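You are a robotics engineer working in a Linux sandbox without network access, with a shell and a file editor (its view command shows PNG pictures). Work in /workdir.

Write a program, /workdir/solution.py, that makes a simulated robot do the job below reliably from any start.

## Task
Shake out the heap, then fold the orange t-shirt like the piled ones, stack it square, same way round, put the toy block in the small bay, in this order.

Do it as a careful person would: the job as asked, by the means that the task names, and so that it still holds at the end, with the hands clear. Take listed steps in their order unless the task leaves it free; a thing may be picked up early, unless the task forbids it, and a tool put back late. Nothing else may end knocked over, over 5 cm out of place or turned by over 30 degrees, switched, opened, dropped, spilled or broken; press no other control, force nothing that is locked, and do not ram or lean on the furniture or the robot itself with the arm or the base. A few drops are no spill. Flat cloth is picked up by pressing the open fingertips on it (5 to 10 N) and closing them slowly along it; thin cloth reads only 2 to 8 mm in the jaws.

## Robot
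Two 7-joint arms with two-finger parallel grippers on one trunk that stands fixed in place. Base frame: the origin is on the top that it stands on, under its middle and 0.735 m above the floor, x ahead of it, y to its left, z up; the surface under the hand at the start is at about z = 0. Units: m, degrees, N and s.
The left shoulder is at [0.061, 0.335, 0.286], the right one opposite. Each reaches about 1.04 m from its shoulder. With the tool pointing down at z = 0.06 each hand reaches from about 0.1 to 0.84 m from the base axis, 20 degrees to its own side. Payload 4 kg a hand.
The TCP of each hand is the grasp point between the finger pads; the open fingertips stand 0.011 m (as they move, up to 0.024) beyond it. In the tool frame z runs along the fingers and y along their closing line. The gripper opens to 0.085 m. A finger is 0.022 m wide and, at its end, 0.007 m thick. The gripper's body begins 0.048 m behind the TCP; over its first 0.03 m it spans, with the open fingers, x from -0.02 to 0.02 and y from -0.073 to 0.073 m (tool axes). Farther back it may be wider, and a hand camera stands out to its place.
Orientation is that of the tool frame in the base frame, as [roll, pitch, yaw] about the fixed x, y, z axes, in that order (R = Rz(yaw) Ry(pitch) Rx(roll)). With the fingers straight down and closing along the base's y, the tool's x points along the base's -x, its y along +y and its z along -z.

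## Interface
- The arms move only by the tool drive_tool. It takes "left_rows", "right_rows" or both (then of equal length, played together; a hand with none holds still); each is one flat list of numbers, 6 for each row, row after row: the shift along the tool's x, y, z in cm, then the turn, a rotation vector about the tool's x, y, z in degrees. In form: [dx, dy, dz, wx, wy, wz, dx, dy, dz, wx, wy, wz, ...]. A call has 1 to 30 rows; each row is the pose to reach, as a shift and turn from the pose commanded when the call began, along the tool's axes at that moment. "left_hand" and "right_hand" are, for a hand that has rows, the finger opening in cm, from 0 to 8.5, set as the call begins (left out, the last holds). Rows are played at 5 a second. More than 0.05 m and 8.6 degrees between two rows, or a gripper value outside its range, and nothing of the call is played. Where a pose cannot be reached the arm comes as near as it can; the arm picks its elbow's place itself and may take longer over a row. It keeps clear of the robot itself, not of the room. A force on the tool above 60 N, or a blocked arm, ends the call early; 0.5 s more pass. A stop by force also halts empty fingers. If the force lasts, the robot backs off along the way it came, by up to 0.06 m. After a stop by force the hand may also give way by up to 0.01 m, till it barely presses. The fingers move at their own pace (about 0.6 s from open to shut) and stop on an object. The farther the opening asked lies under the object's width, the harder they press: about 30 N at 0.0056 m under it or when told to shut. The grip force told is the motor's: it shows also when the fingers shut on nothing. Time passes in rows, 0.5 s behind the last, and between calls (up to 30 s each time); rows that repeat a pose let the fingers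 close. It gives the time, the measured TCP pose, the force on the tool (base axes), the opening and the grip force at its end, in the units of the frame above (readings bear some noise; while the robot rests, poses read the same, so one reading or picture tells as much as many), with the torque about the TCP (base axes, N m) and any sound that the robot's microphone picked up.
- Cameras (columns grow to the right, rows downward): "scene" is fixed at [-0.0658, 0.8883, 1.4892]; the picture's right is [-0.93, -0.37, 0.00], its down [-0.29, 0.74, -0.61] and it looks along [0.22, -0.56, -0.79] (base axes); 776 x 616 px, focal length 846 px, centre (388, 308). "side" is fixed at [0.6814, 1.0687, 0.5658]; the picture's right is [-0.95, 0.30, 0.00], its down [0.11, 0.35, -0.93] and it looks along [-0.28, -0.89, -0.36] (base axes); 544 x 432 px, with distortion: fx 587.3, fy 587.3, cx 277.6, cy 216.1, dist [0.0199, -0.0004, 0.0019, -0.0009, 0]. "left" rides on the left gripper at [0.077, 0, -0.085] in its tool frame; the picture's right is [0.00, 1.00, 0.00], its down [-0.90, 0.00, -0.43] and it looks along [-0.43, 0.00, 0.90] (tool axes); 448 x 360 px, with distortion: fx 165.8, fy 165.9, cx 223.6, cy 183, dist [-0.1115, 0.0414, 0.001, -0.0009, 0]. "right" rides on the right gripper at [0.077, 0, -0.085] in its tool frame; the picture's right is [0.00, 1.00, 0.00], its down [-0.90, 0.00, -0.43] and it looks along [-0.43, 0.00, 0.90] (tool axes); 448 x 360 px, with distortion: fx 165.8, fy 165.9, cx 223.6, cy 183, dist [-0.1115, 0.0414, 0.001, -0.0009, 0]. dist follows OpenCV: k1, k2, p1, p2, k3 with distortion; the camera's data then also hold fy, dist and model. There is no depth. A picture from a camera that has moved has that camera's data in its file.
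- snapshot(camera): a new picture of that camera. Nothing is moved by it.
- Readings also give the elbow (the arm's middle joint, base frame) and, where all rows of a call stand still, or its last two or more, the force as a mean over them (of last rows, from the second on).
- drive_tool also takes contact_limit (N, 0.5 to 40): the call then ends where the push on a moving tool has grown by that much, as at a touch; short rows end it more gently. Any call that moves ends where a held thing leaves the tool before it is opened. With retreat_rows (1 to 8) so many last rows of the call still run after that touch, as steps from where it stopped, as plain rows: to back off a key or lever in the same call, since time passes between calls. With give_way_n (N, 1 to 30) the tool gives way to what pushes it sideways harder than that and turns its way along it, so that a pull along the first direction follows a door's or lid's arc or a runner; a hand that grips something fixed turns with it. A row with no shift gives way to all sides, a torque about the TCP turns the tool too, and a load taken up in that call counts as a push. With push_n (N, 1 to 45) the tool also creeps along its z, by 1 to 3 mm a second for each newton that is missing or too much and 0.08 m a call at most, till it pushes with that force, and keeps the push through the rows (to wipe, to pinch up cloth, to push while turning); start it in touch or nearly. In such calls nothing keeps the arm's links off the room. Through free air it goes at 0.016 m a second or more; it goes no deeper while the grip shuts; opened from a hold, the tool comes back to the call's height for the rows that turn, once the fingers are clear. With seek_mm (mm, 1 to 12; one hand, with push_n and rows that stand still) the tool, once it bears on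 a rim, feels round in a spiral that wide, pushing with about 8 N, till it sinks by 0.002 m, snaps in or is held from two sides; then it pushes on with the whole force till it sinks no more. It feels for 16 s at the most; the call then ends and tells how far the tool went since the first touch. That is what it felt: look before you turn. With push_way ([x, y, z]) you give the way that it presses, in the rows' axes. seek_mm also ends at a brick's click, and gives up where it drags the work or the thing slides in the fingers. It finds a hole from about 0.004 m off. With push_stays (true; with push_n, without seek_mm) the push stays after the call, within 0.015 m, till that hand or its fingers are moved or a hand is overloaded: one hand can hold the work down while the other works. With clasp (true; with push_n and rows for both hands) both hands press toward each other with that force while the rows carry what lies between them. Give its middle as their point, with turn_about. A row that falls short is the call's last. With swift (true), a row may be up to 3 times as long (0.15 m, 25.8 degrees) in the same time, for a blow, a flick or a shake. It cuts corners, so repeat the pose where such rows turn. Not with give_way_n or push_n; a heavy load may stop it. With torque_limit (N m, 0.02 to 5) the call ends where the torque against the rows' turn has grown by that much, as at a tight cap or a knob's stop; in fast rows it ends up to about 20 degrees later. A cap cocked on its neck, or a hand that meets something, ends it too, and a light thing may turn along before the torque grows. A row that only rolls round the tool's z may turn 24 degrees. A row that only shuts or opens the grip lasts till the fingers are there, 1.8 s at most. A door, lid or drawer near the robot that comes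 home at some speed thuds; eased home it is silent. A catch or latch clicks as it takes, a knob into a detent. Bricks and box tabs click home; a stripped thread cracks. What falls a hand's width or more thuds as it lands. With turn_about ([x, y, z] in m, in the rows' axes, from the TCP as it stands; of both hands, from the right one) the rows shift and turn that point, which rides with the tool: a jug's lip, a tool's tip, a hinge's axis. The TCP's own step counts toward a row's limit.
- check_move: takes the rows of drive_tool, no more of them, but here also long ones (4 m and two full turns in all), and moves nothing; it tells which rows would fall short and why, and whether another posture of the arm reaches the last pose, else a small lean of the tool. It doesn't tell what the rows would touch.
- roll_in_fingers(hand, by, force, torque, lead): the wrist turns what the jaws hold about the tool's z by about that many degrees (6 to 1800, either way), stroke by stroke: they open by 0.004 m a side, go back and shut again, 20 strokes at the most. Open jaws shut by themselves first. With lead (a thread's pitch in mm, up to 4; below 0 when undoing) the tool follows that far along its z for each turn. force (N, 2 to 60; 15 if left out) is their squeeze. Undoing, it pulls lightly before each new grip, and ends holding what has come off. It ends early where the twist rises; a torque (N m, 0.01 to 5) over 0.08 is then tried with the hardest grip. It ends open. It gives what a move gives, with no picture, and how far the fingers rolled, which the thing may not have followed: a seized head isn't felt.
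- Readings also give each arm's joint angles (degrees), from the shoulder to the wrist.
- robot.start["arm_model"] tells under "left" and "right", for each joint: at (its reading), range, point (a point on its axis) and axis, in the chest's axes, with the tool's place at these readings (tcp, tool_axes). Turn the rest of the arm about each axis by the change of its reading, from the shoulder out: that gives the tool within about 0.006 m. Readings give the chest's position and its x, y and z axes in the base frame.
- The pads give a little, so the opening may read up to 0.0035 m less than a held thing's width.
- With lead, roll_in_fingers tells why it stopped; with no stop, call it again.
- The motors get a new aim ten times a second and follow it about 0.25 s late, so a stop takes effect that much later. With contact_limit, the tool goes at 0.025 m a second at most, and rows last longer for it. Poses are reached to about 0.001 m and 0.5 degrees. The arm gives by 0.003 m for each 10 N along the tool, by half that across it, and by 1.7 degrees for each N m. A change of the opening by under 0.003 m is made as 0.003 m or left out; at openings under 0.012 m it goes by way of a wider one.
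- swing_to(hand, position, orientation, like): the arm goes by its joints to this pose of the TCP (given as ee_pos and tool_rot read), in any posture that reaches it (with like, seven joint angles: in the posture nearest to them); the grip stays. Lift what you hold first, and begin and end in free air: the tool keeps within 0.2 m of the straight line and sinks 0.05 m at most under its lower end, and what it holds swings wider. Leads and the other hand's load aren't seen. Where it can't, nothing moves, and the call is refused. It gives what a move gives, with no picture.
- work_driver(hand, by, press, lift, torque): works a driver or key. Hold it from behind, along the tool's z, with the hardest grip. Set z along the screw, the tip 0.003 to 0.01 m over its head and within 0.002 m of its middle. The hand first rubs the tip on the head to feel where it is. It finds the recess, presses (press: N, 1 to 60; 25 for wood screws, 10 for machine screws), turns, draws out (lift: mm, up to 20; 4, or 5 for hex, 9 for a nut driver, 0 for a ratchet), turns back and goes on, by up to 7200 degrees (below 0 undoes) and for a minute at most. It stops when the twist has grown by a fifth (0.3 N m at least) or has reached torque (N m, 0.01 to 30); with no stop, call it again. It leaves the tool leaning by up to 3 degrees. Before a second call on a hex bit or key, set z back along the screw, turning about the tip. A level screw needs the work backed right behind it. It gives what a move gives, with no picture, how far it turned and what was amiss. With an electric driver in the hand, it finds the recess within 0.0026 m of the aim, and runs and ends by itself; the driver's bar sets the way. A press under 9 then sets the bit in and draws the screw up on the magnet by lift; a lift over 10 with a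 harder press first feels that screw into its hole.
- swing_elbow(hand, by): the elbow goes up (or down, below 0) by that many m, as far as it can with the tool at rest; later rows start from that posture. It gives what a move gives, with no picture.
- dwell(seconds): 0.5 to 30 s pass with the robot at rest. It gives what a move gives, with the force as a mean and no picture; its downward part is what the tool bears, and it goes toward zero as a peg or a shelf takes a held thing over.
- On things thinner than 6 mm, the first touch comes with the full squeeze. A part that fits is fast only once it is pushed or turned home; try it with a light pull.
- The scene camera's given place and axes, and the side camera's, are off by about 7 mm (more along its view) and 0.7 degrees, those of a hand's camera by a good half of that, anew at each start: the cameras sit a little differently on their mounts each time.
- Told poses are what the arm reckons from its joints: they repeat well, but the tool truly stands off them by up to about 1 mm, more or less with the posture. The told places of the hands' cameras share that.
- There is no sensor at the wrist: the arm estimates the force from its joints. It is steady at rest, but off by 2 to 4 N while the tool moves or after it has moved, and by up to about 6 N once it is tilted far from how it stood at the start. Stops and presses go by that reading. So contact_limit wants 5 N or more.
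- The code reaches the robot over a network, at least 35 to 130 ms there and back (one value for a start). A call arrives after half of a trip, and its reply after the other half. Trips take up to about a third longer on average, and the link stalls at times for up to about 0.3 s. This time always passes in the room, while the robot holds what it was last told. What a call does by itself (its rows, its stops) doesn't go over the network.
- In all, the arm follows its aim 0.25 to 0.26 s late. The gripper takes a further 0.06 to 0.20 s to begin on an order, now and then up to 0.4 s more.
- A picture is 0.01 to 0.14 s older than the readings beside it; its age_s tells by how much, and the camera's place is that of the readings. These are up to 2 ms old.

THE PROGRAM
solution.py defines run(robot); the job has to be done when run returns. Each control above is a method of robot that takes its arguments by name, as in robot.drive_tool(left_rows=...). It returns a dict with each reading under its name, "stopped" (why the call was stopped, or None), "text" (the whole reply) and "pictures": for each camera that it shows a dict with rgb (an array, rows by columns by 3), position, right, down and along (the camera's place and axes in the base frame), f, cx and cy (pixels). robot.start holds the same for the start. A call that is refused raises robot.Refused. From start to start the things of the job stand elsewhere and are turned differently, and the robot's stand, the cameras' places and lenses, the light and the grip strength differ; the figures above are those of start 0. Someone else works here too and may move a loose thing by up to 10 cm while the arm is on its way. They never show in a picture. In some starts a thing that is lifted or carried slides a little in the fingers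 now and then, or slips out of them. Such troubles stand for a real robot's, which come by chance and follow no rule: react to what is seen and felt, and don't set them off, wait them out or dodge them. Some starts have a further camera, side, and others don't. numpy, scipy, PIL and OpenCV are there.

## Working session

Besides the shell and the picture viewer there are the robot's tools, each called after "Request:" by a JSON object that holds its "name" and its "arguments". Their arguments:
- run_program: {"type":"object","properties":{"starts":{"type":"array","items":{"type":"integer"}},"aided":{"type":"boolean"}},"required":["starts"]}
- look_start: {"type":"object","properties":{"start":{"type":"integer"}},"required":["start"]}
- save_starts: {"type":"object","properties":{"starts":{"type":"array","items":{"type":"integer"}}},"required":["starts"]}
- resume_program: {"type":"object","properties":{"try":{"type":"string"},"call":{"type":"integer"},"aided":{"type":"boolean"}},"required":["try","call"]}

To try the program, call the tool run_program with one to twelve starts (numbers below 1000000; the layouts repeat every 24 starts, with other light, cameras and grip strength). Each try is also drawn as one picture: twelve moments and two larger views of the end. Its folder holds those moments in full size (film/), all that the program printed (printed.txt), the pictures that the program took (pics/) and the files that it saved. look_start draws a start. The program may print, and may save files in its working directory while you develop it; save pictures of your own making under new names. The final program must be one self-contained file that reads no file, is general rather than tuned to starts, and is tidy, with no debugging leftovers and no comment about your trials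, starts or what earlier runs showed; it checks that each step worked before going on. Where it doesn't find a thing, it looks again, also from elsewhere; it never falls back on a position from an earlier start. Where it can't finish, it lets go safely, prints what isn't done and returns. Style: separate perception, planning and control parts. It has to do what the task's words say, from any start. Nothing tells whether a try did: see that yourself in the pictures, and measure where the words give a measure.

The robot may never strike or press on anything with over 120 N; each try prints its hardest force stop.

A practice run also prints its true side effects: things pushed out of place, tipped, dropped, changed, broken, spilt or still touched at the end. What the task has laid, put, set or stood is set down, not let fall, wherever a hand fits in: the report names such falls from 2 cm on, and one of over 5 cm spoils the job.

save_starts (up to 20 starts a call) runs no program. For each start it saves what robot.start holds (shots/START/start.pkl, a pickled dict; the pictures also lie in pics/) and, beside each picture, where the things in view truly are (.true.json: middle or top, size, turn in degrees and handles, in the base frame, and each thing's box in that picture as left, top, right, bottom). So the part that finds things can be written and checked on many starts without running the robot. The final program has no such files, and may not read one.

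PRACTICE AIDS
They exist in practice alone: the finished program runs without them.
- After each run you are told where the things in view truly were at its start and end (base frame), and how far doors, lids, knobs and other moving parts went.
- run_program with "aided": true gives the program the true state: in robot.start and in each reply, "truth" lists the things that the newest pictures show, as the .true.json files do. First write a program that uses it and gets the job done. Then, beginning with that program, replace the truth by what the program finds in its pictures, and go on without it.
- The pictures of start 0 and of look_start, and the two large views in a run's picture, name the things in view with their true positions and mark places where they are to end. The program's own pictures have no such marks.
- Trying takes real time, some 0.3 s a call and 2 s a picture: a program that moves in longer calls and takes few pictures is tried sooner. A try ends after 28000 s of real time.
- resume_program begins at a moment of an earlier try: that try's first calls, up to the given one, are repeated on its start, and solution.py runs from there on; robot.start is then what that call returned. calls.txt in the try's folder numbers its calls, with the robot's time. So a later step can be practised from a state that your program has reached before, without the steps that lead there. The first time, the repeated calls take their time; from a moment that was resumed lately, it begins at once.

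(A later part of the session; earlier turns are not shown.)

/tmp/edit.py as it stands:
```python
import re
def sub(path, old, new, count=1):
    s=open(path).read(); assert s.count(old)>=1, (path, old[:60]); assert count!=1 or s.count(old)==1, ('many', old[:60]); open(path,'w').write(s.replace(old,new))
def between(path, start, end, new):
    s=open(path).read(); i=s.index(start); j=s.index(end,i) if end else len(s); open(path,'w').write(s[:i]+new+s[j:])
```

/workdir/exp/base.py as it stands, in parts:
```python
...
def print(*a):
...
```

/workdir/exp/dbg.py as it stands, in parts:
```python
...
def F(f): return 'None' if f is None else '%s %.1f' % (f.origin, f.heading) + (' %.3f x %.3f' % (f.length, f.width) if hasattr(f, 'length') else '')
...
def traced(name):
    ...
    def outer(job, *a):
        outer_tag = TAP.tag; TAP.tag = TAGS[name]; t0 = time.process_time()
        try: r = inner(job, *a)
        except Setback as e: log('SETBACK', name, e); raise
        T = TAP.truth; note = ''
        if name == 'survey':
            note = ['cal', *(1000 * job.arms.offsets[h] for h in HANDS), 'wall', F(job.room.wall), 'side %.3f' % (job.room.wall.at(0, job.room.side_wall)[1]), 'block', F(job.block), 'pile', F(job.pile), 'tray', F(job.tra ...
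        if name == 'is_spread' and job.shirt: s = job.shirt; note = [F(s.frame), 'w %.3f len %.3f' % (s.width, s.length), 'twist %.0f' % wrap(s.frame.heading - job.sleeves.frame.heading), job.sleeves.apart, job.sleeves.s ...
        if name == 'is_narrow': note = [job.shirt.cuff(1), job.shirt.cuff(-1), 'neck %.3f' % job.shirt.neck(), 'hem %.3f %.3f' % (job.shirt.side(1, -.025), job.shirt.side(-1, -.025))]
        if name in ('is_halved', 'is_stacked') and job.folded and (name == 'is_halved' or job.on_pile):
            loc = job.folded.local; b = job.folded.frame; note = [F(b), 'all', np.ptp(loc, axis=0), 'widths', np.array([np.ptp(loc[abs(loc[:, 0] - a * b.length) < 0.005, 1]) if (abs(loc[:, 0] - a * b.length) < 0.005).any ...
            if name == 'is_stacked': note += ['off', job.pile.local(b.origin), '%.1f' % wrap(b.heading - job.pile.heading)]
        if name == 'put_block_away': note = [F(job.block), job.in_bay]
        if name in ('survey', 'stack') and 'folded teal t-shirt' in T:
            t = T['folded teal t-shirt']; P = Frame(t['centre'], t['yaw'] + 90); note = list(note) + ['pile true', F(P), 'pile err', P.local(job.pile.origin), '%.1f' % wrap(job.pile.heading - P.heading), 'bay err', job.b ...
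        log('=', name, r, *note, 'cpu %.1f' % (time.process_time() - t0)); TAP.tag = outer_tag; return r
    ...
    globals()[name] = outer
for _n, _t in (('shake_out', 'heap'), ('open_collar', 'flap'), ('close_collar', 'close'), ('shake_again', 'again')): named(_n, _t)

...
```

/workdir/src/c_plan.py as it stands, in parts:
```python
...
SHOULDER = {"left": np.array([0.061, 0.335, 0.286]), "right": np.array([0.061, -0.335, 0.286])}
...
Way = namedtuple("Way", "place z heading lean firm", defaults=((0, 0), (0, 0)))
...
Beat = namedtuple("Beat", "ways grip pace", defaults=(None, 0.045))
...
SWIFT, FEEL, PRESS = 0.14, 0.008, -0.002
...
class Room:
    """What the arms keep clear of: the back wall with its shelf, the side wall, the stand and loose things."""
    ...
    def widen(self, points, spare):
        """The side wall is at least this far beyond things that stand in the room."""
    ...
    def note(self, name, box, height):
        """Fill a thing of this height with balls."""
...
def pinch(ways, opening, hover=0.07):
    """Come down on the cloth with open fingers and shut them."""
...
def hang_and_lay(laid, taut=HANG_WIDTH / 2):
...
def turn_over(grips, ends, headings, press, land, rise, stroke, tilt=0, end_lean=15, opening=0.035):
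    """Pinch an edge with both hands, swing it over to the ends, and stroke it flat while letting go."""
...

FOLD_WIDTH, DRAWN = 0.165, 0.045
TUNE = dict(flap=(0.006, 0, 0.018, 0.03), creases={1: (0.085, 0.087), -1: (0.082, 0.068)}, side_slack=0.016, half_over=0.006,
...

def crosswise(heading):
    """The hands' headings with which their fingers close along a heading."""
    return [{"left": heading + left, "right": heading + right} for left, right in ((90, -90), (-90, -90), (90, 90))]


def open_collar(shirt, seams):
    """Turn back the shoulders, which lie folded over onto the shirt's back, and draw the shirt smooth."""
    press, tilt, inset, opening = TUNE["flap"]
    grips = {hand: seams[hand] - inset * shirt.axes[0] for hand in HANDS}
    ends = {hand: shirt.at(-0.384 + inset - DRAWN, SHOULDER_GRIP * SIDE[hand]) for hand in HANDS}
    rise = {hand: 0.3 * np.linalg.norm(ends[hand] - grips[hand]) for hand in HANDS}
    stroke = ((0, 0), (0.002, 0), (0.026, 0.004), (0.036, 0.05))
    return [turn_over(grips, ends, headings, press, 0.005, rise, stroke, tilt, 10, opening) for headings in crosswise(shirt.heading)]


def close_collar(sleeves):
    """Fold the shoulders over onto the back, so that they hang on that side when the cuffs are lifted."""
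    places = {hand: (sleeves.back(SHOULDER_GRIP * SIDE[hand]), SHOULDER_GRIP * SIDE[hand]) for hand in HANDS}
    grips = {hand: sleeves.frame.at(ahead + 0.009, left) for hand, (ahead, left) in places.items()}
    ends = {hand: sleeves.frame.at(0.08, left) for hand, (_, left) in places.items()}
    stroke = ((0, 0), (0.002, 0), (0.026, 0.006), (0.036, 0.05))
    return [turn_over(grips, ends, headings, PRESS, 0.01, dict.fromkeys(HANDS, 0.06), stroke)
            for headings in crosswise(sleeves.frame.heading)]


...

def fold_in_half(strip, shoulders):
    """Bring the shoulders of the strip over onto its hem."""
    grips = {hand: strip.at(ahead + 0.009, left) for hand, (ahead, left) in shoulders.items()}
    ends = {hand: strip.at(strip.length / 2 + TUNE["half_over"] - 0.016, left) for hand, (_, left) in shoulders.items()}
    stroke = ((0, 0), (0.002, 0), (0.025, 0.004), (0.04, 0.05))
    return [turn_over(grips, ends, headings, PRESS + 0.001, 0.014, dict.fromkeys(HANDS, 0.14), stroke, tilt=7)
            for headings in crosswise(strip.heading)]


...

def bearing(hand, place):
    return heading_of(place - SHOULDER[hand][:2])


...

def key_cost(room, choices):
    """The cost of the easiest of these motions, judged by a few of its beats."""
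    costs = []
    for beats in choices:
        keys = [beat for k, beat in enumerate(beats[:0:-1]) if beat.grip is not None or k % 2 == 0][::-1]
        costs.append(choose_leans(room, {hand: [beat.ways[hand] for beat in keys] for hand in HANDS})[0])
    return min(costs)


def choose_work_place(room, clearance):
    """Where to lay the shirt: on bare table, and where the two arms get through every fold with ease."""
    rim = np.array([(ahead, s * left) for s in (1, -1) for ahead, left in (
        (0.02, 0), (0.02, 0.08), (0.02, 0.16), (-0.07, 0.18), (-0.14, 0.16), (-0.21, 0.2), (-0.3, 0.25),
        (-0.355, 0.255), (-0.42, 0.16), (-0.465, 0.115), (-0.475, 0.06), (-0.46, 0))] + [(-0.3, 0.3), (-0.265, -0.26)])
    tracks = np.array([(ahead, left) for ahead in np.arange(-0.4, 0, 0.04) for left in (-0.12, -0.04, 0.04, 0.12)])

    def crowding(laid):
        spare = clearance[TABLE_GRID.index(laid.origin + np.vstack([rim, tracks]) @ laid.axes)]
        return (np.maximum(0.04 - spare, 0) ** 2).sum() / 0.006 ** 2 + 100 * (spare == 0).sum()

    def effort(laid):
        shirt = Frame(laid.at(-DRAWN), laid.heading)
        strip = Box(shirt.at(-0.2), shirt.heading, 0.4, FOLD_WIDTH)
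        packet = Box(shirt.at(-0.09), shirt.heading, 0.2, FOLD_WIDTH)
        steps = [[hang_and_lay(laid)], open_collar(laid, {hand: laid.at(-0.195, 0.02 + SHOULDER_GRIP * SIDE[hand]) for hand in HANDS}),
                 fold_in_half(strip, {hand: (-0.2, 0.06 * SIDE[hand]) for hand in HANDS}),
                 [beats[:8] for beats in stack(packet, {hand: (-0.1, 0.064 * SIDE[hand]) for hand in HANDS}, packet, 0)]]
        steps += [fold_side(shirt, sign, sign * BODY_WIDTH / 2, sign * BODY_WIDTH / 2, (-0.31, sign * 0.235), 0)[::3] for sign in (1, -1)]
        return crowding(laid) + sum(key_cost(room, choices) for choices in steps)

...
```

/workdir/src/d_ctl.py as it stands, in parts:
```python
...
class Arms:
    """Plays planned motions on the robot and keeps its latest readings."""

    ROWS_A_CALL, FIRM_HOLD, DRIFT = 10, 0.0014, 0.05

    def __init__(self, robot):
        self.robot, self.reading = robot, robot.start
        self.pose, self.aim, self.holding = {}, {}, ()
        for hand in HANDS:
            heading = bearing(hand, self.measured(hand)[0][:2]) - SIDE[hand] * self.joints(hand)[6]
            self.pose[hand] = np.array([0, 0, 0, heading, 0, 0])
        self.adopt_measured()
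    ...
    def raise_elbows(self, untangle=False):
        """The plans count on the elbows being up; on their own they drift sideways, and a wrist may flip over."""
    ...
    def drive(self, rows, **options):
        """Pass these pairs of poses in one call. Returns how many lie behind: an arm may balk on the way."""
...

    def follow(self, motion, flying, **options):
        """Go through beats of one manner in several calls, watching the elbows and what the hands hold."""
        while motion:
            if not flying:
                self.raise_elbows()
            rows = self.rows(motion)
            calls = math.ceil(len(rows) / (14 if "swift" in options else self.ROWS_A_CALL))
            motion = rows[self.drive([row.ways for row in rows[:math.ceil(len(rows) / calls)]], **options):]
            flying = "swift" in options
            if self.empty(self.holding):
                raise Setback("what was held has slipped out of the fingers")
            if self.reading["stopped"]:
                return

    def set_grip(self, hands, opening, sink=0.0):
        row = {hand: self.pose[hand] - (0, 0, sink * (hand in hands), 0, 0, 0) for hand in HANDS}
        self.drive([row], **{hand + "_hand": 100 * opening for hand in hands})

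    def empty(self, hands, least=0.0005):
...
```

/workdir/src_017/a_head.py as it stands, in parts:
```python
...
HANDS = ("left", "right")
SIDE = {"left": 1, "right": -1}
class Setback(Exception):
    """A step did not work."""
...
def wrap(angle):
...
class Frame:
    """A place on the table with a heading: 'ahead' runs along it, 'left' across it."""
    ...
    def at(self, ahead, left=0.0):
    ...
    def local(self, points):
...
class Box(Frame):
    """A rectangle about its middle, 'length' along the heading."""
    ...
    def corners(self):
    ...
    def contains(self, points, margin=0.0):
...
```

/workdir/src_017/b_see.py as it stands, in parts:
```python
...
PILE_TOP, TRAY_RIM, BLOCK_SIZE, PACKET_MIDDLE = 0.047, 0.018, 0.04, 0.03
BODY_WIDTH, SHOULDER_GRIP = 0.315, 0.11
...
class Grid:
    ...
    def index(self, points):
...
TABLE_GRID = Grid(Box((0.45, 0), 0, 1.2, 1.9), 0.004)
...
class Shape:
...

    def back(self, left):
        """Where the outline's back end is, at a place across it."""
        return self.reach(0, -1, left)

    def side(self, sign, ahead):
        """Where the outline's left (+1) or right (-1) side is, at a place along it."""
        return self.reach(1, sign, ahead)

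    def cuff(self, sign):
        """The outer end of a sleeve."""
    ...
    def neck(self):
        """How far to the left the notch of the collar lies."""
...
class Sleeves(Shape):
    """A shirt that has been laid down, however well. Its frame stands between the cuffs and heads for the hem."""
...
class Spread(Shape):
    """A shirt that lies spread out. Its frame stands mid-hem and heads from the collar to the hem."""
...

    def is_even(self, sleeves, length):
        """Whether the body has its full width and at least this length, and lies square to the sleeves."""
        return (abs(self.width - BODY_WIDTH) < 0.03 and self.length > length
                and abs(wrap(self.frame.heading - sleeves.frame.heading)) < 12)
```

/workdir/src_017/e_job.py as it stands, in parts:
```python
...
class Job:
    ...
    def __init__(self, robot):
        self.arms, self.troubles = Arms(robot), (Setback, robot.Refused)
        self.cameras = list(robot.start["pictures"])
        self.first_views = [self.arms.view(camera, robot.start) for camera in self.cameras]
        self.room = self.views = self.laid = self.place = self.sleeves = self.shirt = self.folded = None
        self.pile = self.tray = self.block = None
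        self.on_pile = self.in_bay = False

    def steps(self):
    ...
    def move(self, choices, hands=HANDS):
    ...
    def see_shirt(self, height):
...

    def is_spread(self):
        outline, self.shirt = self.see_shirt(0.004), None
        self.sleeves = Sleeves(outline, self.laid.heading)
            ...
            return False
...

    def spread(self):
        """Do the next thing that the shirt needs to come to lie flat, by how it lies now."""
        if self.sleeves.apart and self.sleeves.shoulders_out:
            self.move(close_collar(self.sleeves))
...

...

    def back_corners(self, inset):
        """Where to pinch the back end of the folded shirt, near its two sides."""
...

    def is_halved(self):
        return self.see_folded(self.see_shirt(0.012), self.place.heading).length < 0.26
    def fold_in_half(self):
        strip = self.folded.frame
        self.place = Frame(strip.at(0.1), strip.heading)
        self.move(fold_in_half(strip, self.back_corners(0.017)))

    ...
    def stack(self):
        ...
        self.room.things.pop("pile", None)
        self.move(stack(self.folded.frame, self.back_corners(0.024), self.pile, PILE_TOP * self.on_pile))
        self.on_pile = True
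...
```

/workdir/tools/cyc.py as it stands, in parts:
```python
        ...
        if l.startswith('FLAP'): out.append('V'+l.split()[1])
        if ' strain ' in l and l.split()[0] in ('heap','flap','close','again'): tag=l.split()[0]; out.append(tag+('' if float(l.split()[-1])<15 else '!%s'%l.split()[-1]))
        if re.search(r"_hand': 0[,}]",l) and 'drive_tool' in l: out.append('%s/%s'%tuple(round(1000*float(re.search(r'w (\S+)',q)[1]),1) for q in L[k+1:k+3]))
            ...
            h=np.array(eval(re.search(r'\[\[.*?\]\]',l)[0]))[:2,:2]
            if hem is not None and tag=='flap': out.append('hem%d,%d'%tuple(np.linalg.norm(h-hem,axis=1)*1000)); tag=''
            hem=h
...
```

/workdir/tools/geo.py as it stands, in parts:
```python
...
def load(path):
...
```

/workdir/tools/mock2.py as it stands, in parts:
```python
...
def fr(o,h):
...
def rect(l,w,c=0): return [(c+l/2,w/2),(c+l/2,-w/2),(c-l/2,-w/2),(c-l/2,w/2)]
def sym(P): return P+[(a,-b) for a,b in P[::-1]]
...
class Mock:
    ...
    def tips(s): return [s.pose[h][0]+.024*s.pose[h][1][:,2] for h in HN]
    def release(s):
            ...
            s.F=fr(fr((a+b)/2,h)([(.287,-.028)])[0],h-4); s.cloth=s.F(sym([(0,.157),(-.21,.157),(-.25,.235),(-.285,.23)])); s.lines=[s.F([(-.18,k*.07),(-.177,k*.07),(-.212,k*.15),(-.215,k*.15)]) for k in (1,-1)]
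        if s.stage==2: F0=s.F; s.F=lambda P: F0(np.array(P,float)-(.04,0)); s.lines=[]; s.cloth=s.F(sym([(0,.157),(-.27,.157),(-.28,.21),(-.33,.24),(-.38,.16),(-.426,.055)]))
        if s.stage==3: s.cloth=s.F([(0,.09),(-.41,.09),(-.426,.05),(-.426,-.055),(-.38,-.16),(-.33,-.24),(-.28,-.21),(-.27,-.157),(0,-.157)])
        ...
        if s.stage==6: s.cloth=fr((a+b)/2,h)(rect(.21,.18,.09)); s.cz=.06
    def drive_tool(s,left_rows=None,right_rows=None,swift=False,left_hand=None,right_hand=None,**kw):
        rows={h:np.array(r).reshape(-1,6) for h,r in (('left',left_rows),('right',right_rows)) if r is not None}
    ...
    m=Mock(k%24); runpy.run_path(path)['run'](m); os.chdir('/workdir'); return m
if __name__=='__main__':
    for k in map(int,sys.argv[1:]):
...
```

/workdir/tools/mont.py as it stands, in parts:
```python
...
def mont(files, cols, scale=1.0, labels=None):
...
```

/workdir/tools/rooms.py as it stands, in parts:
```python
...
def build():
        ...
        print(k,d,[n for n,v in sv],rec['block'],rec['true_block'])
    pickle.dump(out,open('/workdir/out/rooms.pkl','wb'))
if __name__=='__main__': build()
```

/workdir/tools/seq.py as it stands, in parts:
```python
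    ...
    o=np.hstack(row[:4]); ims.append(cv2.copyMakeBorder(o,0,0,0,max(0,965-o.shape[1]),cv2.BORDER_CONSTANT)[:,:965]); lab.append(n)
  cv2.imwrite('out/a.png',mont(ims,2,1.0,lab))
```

```bash
cd /workdir && cat > /tmp/e2.py <<'EOF'
import sys; sys.path.insert(0,'/tmp')
from edit import *
P='/workdir/src/c_plan.py'; C='/workdir/src/d_ctl.py'; J='/workdir/src/e_job.py'; B='/workdir/src/b_see.py'
between(C,'    def follow(self','    def set_grip','''    def follow(self, motion, flying, **options):
        """Go through beats of one manner in several calls, watching the elbows and what the hands hold."""
        most = 14 if "swift" in options else self.ROWS_A_CALL
        for _ in range(len(self.rows(motion)) // most + self.SPARE_CALLS):
            if not flying:
                self.raise_elbows()
            rows = self.rows(motion)
            count = math.ceil(len(rows) / math.ceil(len(rows) / most))
            motion = rows[self.drive([row.ways for row in rows[:count]], **options):]
            flying = "swift" in options
            if self.empty(self.holding):
                raise Setback("what was held has slipped out of the fingers")
            if self.reading["stopped"] or not motion:
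                return
        raise Setback("an arm cannot follow its path")

''')
sub(C,"ROWS_A_CALL, FIRM_HOLD, DRIFT = 10, 0.0014, 0.05","ROWS_A_CALL, SPARE_CALLS, FIRM_HOLD, DRIFT = 10, 8, 0.0014, 0.05")
between(P,'FOLD_WIDTH, DRAWN','def crosswise','''FOLD_WIDTH, DRAWN, SHOULDER_LINE = 0.165, 0.02, 0.4
STROKE = ((0, 0), (0.002, 0), (0.026, 0.004), (0.036, 0.05))
TUNE = dict(flap=(0.006, 0, 0.016, 0.028), creases={1: (0.089, 0.089), -1: (0.086, 0.078)}, side_slack=0.016, overhang=0.018, lift=0.22,
            carry_pinch=(0.003, 12, 0.014, 0.05), carry_land=0.012, carry_lean=15, carry_stroke=((0, 0), (0.002, 0), (0.022, 0.008), (0.032, 0.05)))


''')
sub(P,"shirt.at(-0.384 + inset - DRAWN, SHOULDER_GRIP * SIDE[hand])","shirt.at(2 * inset - SHOULDER_LINE - DRAWN, SHOULDER_GRIP * SIDE[hand])")
sub(P,'''    stroke = ((0, 0), (0.002, 0), (0.026, 0.004), (0.036, 0.05))
    return [turn_over(grips, ends, headings, press, 0.005, rise, stroke, tilt, 10, opening) for headings in crosswise(shirt.heading)]
''','''    return [turn_over(grips, ends, headings, press, 0.005, rise, STROKE, tilt, 10, opening) for headings in crosswise(shirt.heading)]


def draw_out(shirt, shoulders):
    """Lift the upper half by the shoulders, so that its pleats fall out, and draw it straight."""
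    reach, top = SHOULDER_LINE - 0.009, TUNE["lift"]
    path = [(0.04 - reach, 0.05), (top / 2 - reach - 0.015, top / 2), (top - reach - 0.03, top), (0.09 - reach, 0.65 * top),
            (0.015 - reach, 0.07), (-0.01 - reach, 0.025), (-DRAWN - reach, 0.005)]

    def beats(headings):
        def held(ahead, z, lean, grip=None, pace=0.04, firm=(0, 0)):
            return Beat({hand: Way(shirt.at(ahead, SIDE[hand] * (SHOULDER_GRIP + 0.003)), z, headings[hand],
                                   lean * shirt.axes[0], firm) for hand in HANDS}, grip, pace)
        plan = pinch({hand: Way(shirt.at(ahead + 0.009, left), PRESS, headings[hand])
                      for hand, (ahead, left) in shoulders.items()}, 0.035)
        plan += [held(ahead, z, 10) for ahead, z in path]
        return plan + [held(-DRAWN - reach - length, 0.005 + lift, 10, 0.02 if k == 0 else None, 0.03, (0, 0.5 * (lift < 0.02)))
                       for k, (length, lift) in enumerate(STROKE)]
    return [beats(headings) for headings in crosswise(shirt.heading)]
''')
sub(P,'''    stroke = ((0, 0), (0.002, 0), (0.026, 0.006), (0.036, 0.05))
    return [turn_over(grips, ends, headings, PRESS, 0.01, dict.fromkeys(HANDS, 0.06), stroke)''','''    return [turn_over(grips, ends, headings, PRESS, 0.01, dict.fromkeys(HANDS, 0.06), STROKE)''')
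between(P,'def fold_in_half','def bearing','''def fold_in_half(strip, hem, shoulders):
    """Bring the hem of the strip over onto its shoulders."""
    grips = {hand: strip.at(ahead - 0.009, left) for hand, (ahead, left) in hem.items()}
    top, middle = np.mean(list(shoulders.values()), axis=0)
    half = np.linalg.norm(grips["left"] - grips["right"]) / 2
    ends = {hand: strip.at(top + TUNE["overhang"] + 0.012, middle + SIDE[hand] * half) for hand in HANDS}
    return [turn_over(grips, ends, headings, PRESS, 0.018, dict.fromkeys(HANDS, 0.14), STROKE, tilt=4)
            for headings in crosswise(strip.heading)]


def stack(packet, corners, pile, base):
    """Take the folded shirt by its collar end, carry it hanging and draw it out on the pile, chest up."""
    press, tilt, inset, opening = TUNE["carry_pinch"]
    hang, land = packet.length - 0.01, PILE_TOP + TUNE["carry_land"]
    inward = -np.sign(corners["left"][0])
    start = Frame(packet.at(0), packet.heading)
    goal = Frame(pile.at(0.002, 0.002), pile.heading)

    def beats(headings):
        def held(frame, way, depth, z, lean, grip=None, pace=0.04, firm=(0, 0)):
            return Beat({hand: Way(frame.at(way * (inset + depth - abs(ahead)), left), z,
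                                   headings[hand] + wrap(frame.heading - packet.heading), way * lean * frame.axes[0], firm)
                         for hand, (ahead, left) in corners.items()}, grip, pace)
        plan = pinch(held(start, inward, 0, base + press, tilt).ways, opening)
        plan += [held(start, inward, depth * hang, base + up * hang, lean)
                 for depth, up, lean in ((0.05, 0.2, 8), (0.3, 0.55, 5), (0.7, 1, 0))]
        plan += [held(start, inward, 0.7 * hang, PILE_TOP + hang + 0.04, 0),
                 held(goal, -1, hang, PILE_TOP + hang + 0.04, 0), held(goal, -1, hang + 0.01, PILE_TOP + hang - 0.005, 0)]
        plan += [held(goal, -1, depth * hang, land + up * hang, TUNE["carry_lean"] * (1 - up), pace=0.03, firm=(0, 0.5 * (up < 0.2)))
                 for depth, up in ((0.8, 0.82), (0.55, 0.65), (0.3, 0.4), (0.11, 0.16), (0.03, 0.04))]
        return plan + [held(goal, -1, -length, land + lift, TUNE["carry_lean"], 0.025 if k == 0 else None, 0.03,
                            (0, 1 if lift < 0.02 else 0)) for k, (length, lift) in enumerate(TUNE["carry_stroke"])]
    return [beats(headings) for headings in crosswise(packet.heading)]


''')
sub(P,"    start = Frame(packet.at(0), packet.heading)\n","")
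s=open(P).read().replace("held(start, inward","held(packet, inward"); open(P,'w').write(s)
sub(P,"[(-0.3, 0.3), (-0.265, -0.26)])","[(-0.22, 0.27), (-0.26, 0.28), (-0.3, 0.3), (-0.265, -0.26)])")
between(P,"        shirt = Frame(laid.at(-DRAWN), laid.heading)","        steps += [fold_side",'''        shirt = Frame(laid.at(-2 * DRAWN), laid.heading)
        strip, packet = (Box(shirt.at(length / 2 - 0.42), shirt.heading, length, FOLD_WIDTH) for length in (0.42, 0.22))

        def pair(ahead, left):
            return {hand: (ahead, left * SIDE[hand]) for hand in HANDS}
        steps = [[hang_and_lay(laid)], open_collar(laid, {hand: laid.at(-0.195, 0.02 + SHOULDER_GRIP * SIDE[hand]) for hand in HANDS}),
                 draw_out(Frame(laid.at(-DRAWN), laid.heading), pair(-0.385, SHOULDER_GRIP)),
                 fold_in_half(strip, pair(0.21, 0.068), pair(-0.205, 0.068)),
                 [beats[:8] for beats in stack(packet, pair(-0.105, 0.064), packet, 0)]]
''')
between(B,'    def back(self','    def side(self','''    def end(self, sign, left):
        """Where the outline's front (+1) or back (-1) end is, at a place across it."""
        return self.reach(0, sign, left)

''')
sub(P,"sleeves.back(SHOULDER_GRIP * SIDE[hand])","sleeves.end(-1, SHOULDER_GRIP * SIDE[hand])")
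sub(B,'''    def is_even(self''','''    def shoulders(self):
        """Where to pinch the two shoulders, equally far from the middle between the cuffs."""
        middle = (self.cuff(1)[1] + self.cuff(-1)[1]) / 2
        places = {hand: middle + SHOULDER_GRIP * SIDE[hand] for hand in HANDS}
        return {hand: (self.end(-1, left), left) for hand, left in places.items()}

    def is_straight(self):
        (left, middle), (right, _) = self.shoulders().values()
        return self.length > 0.405 and abs(left - right) < 0.02 and abs(middle - SHOULDER_GRIP) < 0.015

    def is_even(self''')
between(J,'    def is_spread','        if self.sleeves.apart and self.sleeves.shoulders_out','''    def lies_open(self):
        return self.shirt and self.sleeves.apart and self.shirt.is_even(self.sleeves, 0.36)

    def is_spread(self):
        outline, self.shirt = self.see_shirt(0.004), None
        self.sleeves = Sleeves(outline, self.laid.heading)
        with contextlib.suppress(Setback):
            self.shirt = Spread(outline, self.laid.heading)
        if not (self.lies_open() and self.draws >= (1 if self.shirt.is_straight() else 2)):
            return False
        self.place = Frame(self.shirt.frame.at(-0.21), self.shirt.frame.heading)
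        return True

    def spread(self):
        """Do the next thing that the shirt needs to come to lie flat, by how it lies now."""
        if self.lies_open():
            self.move(draw_out(self.shirt.frame, self.shirt.shoulders()))
            self.draws += 1
            return
        self.draws = 0
''')
sub(J,"        self.on_pile = self.in_bay = False\n","        self.draws, self.on_pile, self.in_bay = 0, False, False\n")
between(J,'    def back_corners','    def is_halved','''    def corners(self, sign, inset):
        """Where to pinch the front (+1) or back (-1) end of the folded shirt, near its two sides."""
        station = sign * (self.folded.frame.length / 2 - 0.035)
        sides = {hand: self.folded.side(SIDE[hand], station) - SIDE[hand] * inset for hand in HANDS}
        return {hand: (self.folded.end(sign, left), left) for hand, left in sides.items()}

''')
sub(J,'''        self.place = Frame(strip.at(0.1), strip.heading)
        self.move(fold_in_half(strip, self.back_corners(0.017)))''','''        self.place = Frame(strip.at(-0.06), strip.heading)
        self.move(fold_in_half(strip, self.corners(1, 0.02), self.corners(-1, 0.02)))''')
sub(J,"self.back_corners(0.024), self.pile","self.corners(1 if self.on_pile else -1, 0.022), self.pile")
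sub('/workdir/exp/dbg.py',"('shake_again', 'again'))","('shake_again', 'again'), ('draw_out', 'draw'))")
sub('/workdir/exp/dbg.py',"s.frame.local(list(job.sleeves.tips.values())).ravel()]","s.frame.local(list(job.sleeves.tips.values())).ravel()] + (['sh', np.ravel(list(s.shoulders().values())), 'neck %.3f' % s.neck()] if job.lies_open() else [])")
M='/workdir/tools/mock2.py'
between(M,"        if s.stage==2:","    def drive_tool",'''        if s.stage in (2,3): F0=s.F; s.F=lambda P: F0(np.array(P,float)-(.02,0)); s.lines=[]; s.cloth=s.F(sym([(0,.157),(-.27,.157),(-.28,.21),(-.33,.24),(-.38,.16),(-.426,.055)]))
        if s.stage==4: s.cloth=s.F([(0,.09),(-.41,.09),(-.426,.05),(-.426,-.055),(-.38,-.16),(-.33,-.24),(-.28,-.21),(-.27,-.157),(0,-.157)])
        if s.stage==5: s.cloth=s.F(sym([(0,.09),(-.405,.09),(-.426,.055)])); s.cz=.008
        if s.stage==6: s.cloth=s.F(sym([(-.205,.09),(-.41,.09),(-.426,.055)])); s.cz=.015
        if s.stage==7: s.cloth=fr((a+b)/2,h)(rect(.21,.18,-.09)); s.cz=.06
''')
sub('/workdir/tools/cyc.py',"('heap','flap','close','again')","('heap','flap','close','again','draw')")
sub('/workdir/tools/cyc.py',"tag=='flap'","tag in ('flap','draw')")
EOF
python /tmp/e2.py && ./build.sh exp/dbg.py exp/vary0.py && python -m tools.mock2 0 19 22 7
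cat > tools/place.py <<'EOF'
"""python -m tools.place [layouts]: the chosen work place in the rooms really seen, with and without the block"""
from tools.s import *
import pickle
S=mod(('a_head','b_see','c_plan')); R=pickle.load(open('/workdir/out/rooms.pkl','rb'))
def setup(k,block=True):
    r=R[k]; room=S.Room(S.Frame(*r['wall']),r['right']); pile,tray,blk=(S.Box(*r[n]) for n in ('pile','tray','block'))
    room.widen(pile.origin,0.16); room.widen(tray.corners(),0.045); room.note('pile',pile,S.PILE_TOP)
    if block: room.note('block',blk,S.BLOCK_SIZE)
    taken=r['bare']==0
    for b in [tray,S.Box((0,0),0,0.14,0.18)]+[S.Box(S.SHOULDER[h],0,0.1,0.1) for h in S.HANDS]+[blk]*block: taken=taken|b.contains(S.TABLE_GRID.points)
    return room,cv2.distanceTransform((~taken).astype(np.uint8),cv2.DIST_L2,5)*S.TABLE_GRID.cell,pile,blk
if __name__=='__main__':
  ims=[];lab=[]; G=S.choose_work_place.__globals__; real=G['key_cost']
  for k in (map(int,sys.argv[1:]) if sys.argv[1:] else sorted(R)):
    row=[k]
    for block in (True,False):
        room,cl,pile,blk=setup(k,block); got=[]
        G['key_cost']=lambda room,ch:(got.append((real(room,ch),ch[0][0].ways['left'].place)),got[-1][0])[1]
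        t=time.time(); laid=S.choose_work_place(room,cl); n=7
        first=S.hang_and_lay(laid)[0].ways['left'].place; i=next(i for i in range(0,len(got),n) if np.allclose(got[i][1],first))
        body=np.array([(a,b) for a in np.arange(-.46,.01,.02) for b in np.arange(-.25,.26,.02) if abs(b)<(.16 if a>-.22 or a<-.4 else .25)])
        row+=['|',laid.origin.round(2),round(laid.heading),np.rint([g[0] for g in got[i:i+n]]).astype(int),'clear %d'%(1000*cl[S.TABLE_GRID.index(laid.origin+body@laid.axes)].min())]
        if block: im=cv2.cvtColor(np.clip(cl*4000,0,200).astype(np.uint8),cv2.COLOR_GRAY2BGR)
        P=laid.origin+np.array([(0,.157),(-.29,.157),(-.35,.24),(-.466,.055),(-.466,-.055),(-.35,-.24),(-.29,-.157),(0,-.157)])@laid.axes
        cv2.polylines(im,[np.c_[S.TABLE_GRID.index(P)[::-1]].astype(np.int32)],True,(0,0,255) if block else (0,200,0),1)
    print(*row,'%.0fs'%(time.time()-t),flush=True); ims.append(np.ascontiguousarray(im[::-1,::-1][20:,40:420])); lab.append(str(k))
  cv2.imwrite('out/a.png',mont(ims,5,1.0,lab))
EOF
timeout 560 python -m tools.place 7 23 6 8 20 0 13 17 2 10
```

```text
The shirt is folded and stacked, and the block is in the small bay.
0 ['laid [0.576 0.186] 42.0 pile true [ 0.415 -0.418] 8.0 ']  [] t=200 20s
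The shirt is folded and stacked, and the block is in the small bay.
19 ['laid [0.523 0.19 ] 54.0 pile true [ 0.36  -0.419] 6.0 '] heap:2.4 half:2.7 block:3.9 [] t=197 20s
The shirt is folded and stacked, and the block is in the small bay.
22 ['laid [0.61  0.168] 36.0 pile true [ 0.412 -0.45 ] 11.0 '] half:8.4 [] t=201 20s
The shirt is folded and stacked, and the block is in the small bay.
7 ['laid [0.562 0.14 ] 30.0 pile true [ 0.563 -0.292] 50.0 '] heap:12.6 side:15.0 half:70.4 stack:16.0 s5:15.0 block:2.3 block:10.4 [] t=225 22s
7 | [0.48 0.2 ] 48 [ 98   2   5 184  21  35   4] clear 0 | [0.48 0.2 ] 48 [ 98   2   5 184  21  35   4] clear 0 15s
23 | [0.61 0.39] 24 [ 16   8  23 128  94 102   6] clear 8 | [0.63 0.32] 6 [ 13   8  14  18  63 269   9] clear 28 16s
6 | [0.6  0.14] 42 [19  1  1  5  4  1  1] clear 32 | [0.6  0.14] 42 [19  1  1  5  4  1  1] clear 32 15s
8 | [0.52 0.18] 54 [36  1  1  9 19  1  1] clear 0 | [ 0.62 -0.06] -30 [24  2  3  8  6  2  1] clear 77 15s
20 | [0.58 0.13] 42 [15  1  3  7  4  1  1] clear 44 | [0.6  0.14] 42 [19  1  1  5  4  1  1] clear 64 13s
0 | [0.61 0.16] 36 [17  1  2  5  4  1  1] clear 36 | [0.61 0.16] 36 [17  1  2  5  4  1  1] clear 36 15s
13 | [0.61 0.15] 36 [17  1  2  5  4  1  1] clear 39 | [0.6  0.14] 42 [19  1  1  5  4  1  1] clear 59 15s
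17 | [0.6  0.02] 30 [22  2  5  9 10  1  2] clear 64 | [0.54 0.15] 42 [22  2  5  9  9  1  1] clear 4 15s
2 | [0.54 0.18] 48 [28  1  2  6  4  1  1] clear 20 | [0.54 0.18] 48 [28  1  2  6  4  1  1] clear 20 15s
10 | [0.64 0.11] -18 [ 8  3  7 10 26 87  3] clear 47 | [0.64 0.11] -18 [ 8  3  7 10 26 87  3] clear 47 15s
```

View /workdir/out/a.png

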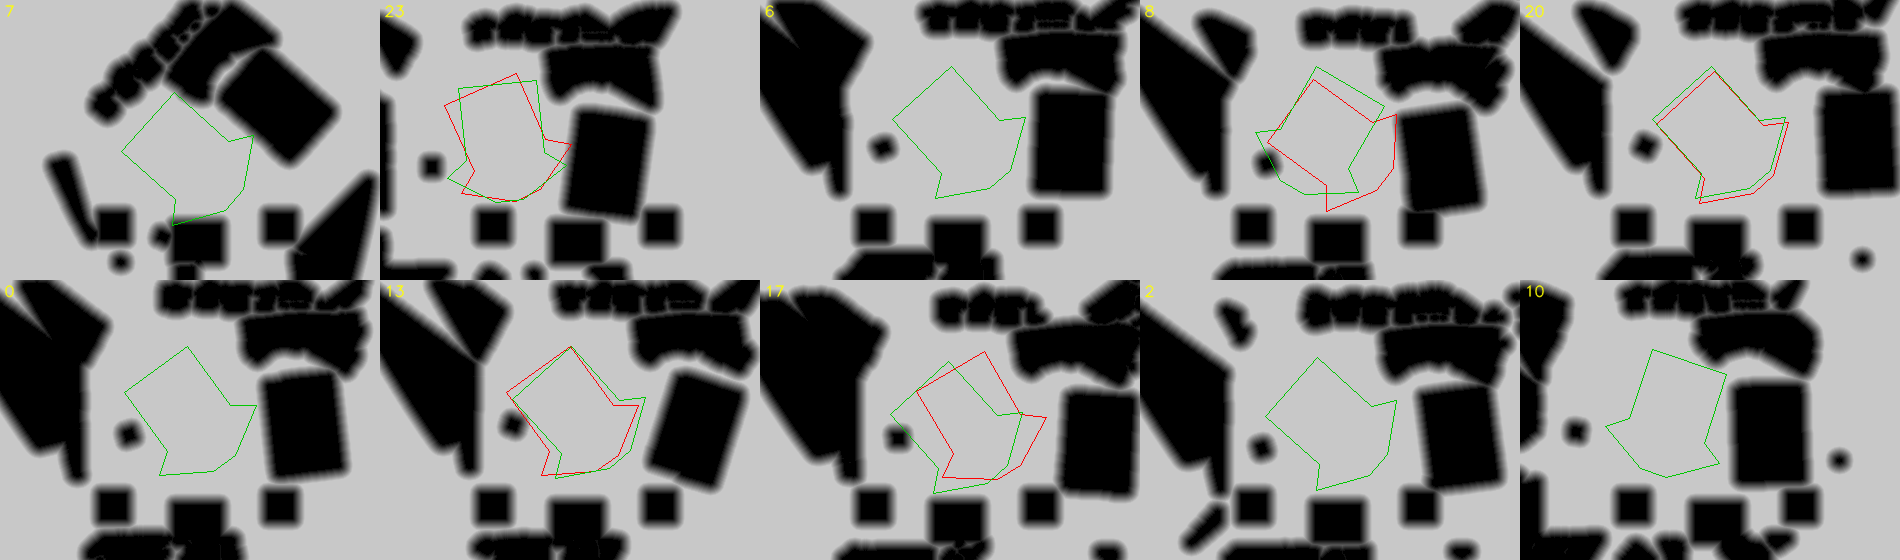

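```bash
cd /workdir && grep -A3 -E "^(half|side) strain" /tmp/mock_start7/log.txt /tmp/mock_start22/log.txt | cut -d: -f2- | sed 's/^.tmp.mock_start[0-9]*.log.txt-//' | cut -c1-500
```

```text
side strain 15.0
l.flip 0.010 r.pole 0.015 | 8:l.flip 0.011 r.pole 0.016 | 9*:l.flip 0.011 r.pole 0.016
6,14 90:9,11 75:14,18 60:10,18 45:14,14 30:12,19 30:21,24 30:26,15 30:26,15 30:26,15* 30:23,19 30:12,19 30:15,14 30:12,19 30:10,23 30:7,27 30:7,27 30:7,27 30:-1,22 30:-1,22
-3,6 -29:-11,10 -14:-9,16 0:-1,12 15:-3,11 30:-5,9 30:-5,9 30:0,0 30:0,0 30:0,0* 30:-3,4 30:0,0 30:-3,4 30:-5,9 30:-8,13 30:-10,17 30:-10,17 30:-10,17 30:-10,17 30:-10,17
--
side strain 0.1
-8,-3 84:-5,8 66:0,8 48:5,7 30:9,5 30:9,5 30:9,5 30:9,5 30:9,5* 30:6,9 30:9,5 30:11,1 30:22,1 30:19,6 30:22,1 30:22,1 30:22,1 30:22,1 30:22,1
-3,6 -23:-2,4 -5:-2,3 12:-1,1 30:0,0 30:0,0 30:0,0 30:0,0 30:0,0* 30:-2,4 30:0,0 30:2,-4 30:5,-9 30:7,-13 30:10,-18 30:10,-18 30:10,-18 30:10,-18 30:10,-18
 3.5, 'right_hand': 3.5} t 105.5 real 0 None
--
half strain 70.4
l.shelf 0.021 r.table 0.016 pair[8, 1] -0.001 | 7:l.shelf 0.022 pair[8, 1] -0.009 | 8*:l.shelf 0.022 pair[8, 1] -0.009
-7,7 48:6,12 12:2,9 -24:3,16 -60:9,17 -60:4,25 -60:-10,29 -60:-10,29 -60:-10,29* -60:0,23 -60:0,12 -60:-2,-1 -60:1,0 -60:3,1 -60:5,3 -60:9,5 -60:4,3 -60:4,3 -60:4,3 -60:4,3 -60:-1,11
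0,-2 -59:-1,-2 -59:-7,7 -60:-4,20 -60:-23,33 -60:-23,33 -60:-28,41 -60:-23,33 -60:-23,33* -60:-28,30 -60:-24,33 -60:-16,25 -60:-18,13 -60:-16,14 -60:-14,15 -60:-10,17 -60:-14,15 -60:-14,15 -60:-19,24 -60:-24,32 -60:-28,19
--
side strain 0.0
4,-5 95:3,-4 80:2,-3 65:2,-2 50:1,-1 35:0,0 35:0,0 35:0,0 35:0,0 35:0,0* 35:3,-4 35:0,0 35:-3,4 35:-6,8 35:-9,12 35:-12,16 35:-12,16 35:-12,16 35:-12,16 35:-12,16
-4,5 -24:-3,4 -9:-2,3 5:-2,2 20:-1,1 35:0,0 35:0,0 35:0,0 35:0,0 35:0,0* 35:3,-4 35:0,0 35:-3,4 35:-6,8 35:-9,12 35:-12,16 35:-12,16 35:-12,16 35:-12,16 35:-12,16
 3.5, 'right_hand': 3.5} t 82.8 real 0 None
--
side strain 0.0
-7,-3 89:-6,-3 71:-4,-2 53:-2,-1 35:6,-8 35:0,0 35:0,0 35:0,0 35:0,0* 35:3,-4 35:0,0 35:3,-4 35:6,-8 35:8,-12 35:11,-17 35:11,-17 35:11,-17 35:11,-17 35:11,-17
-4,5 -18:-3,4 0:-2,3 17:-1,1 35:0,0 35:0,0 35:0,0 35:0,0 35:0,0* 35:-3,4 35:0,0 35:3,-4 35:6,-8 35:8,-12 35:11,-17 35:11,-17 35:11,-17 35:11,-17 35:11,-17
 3.5, 'right_hand': 3.5} t 99.1 real 0 None
--
half strain 8.4
r.far 0.014 | 7:r.far 0.014 | 8*:r.far 0.014
-3,-10 53:-3,-8 17:-3,-6 -18:-3,-4 -54:-3,-2 -54:-3,-2 -54:-3,-2 -54:-3,-2 -54:-3,-2* -54:-7,-5 -54:-3,-2 -54:-1,-1 -54:0,0 -54:2,2 -54:4,3 -54:8,6 -54:12,9 -54:12,9 -54:12,9 -54:12,9 -54:12,9
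-4,5 -54:-4,3 -54:-4,1 -54:-1,13 -54:-5,34 -54:-13,28 -54:-21,22 -54:-21,22 -54:-21,22* -54:-9,31 -54:-13,28 -54:-19,23 -54:-17,25 -54:-15,26 -54:-13,27 -54:-9,30 -54:-14,27 -54:-14,27 -54:-14,27 -54:-14,27 -54:-14,27
```

```bash
cd /workdir && cat > /tmp/e3.py <<'EOF'
import sys; sys.path.insert(0,'/tmp')
from edit import *
P='/workdir/src/c_plan.py'
between(P,'def crosswise','def open_collar','''def crosswise(heading, splay=0):
    """The hands' headings with which their fingers close along a heading, or splayed toward their own sides."""
    return [{"left": heading + left + splay, "right": heading + right - splay} for left, right in ((90, -90), (-90, -90), (90, 90))]


''')
sub(P,"            for headings in crosswise(strip.heading)]","            for headings in crosswise(strip.heading) + crosswise(strip.heading, 35)]")
EOF
python /tmp/e3.py; cat > exp/vary18.py <<'EOF'

def VARY(k):
    TUNE['lift'] = (0.22, 0.29)[k % 2]
    TUNE['overhang'], TUNE['carry_pinch'] = ((0.018, (0.003, 12, 0.014, 0.05)), (0.008, (0.003, 12, 0.010, 0.042)), (0.026, (0.003, 12, 0.018, 0.058)))[k // 2 % 3]
EOF
./build.sh exp/dbg.py exp/vary18.py && python -m tools.mock2 7 22 23 | grep -v "^The" && timeout 400 python -m tools.place 7 23 10; python -c "
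print([1728+24*k+l for k,l in enumerate((19,22,7,23,8,6,10,4,15,13,0,3))])"
```

```text
7 ['laid [0.562 0.14 ] 30.0 pile true [ 0.563 -0.292] 50.0 '] heap:12.6 side:15.0 half:49.5 stack:16.0 s5:15.0 block:2.3 block:10.4 [] t=224 24s
22 ['laid [0.616 0.186] 42.0 pile true [ 0.412 -0.45 ] 11.0 '] heap:3.7 [] t=197 22s
23 ['laid [0.59  0.418] 36.0 pile true [ 0.342 -0.122] -7.0 '] half:3.2 stack:19.3 [] t=198 22s
7 | [0.48 0.22] 48 [ 96   2   5 126  15  66   5] clear 0 | [0.48 0.22] 48 [ 96   2   5 126  15  66   5] clear 0 18s
23 | [0.59 0.42] 36 [24  6 10 20 49 78  6] clear 4 | [0.59 0.42] 36 [24  6 10 20 49 78  6] clear 4 18s
10 | [0.6  0.38] 42 [20  1  1 23  4 14  2] clear 20 | [0.6  0.38] 42 [20  1  1 23  4 14  2] clear 20 17s
[1747, 1774, 1783, 1823, 1832, 1854, 1882, 1900, 1935, 1957, 1968, 1995]
```

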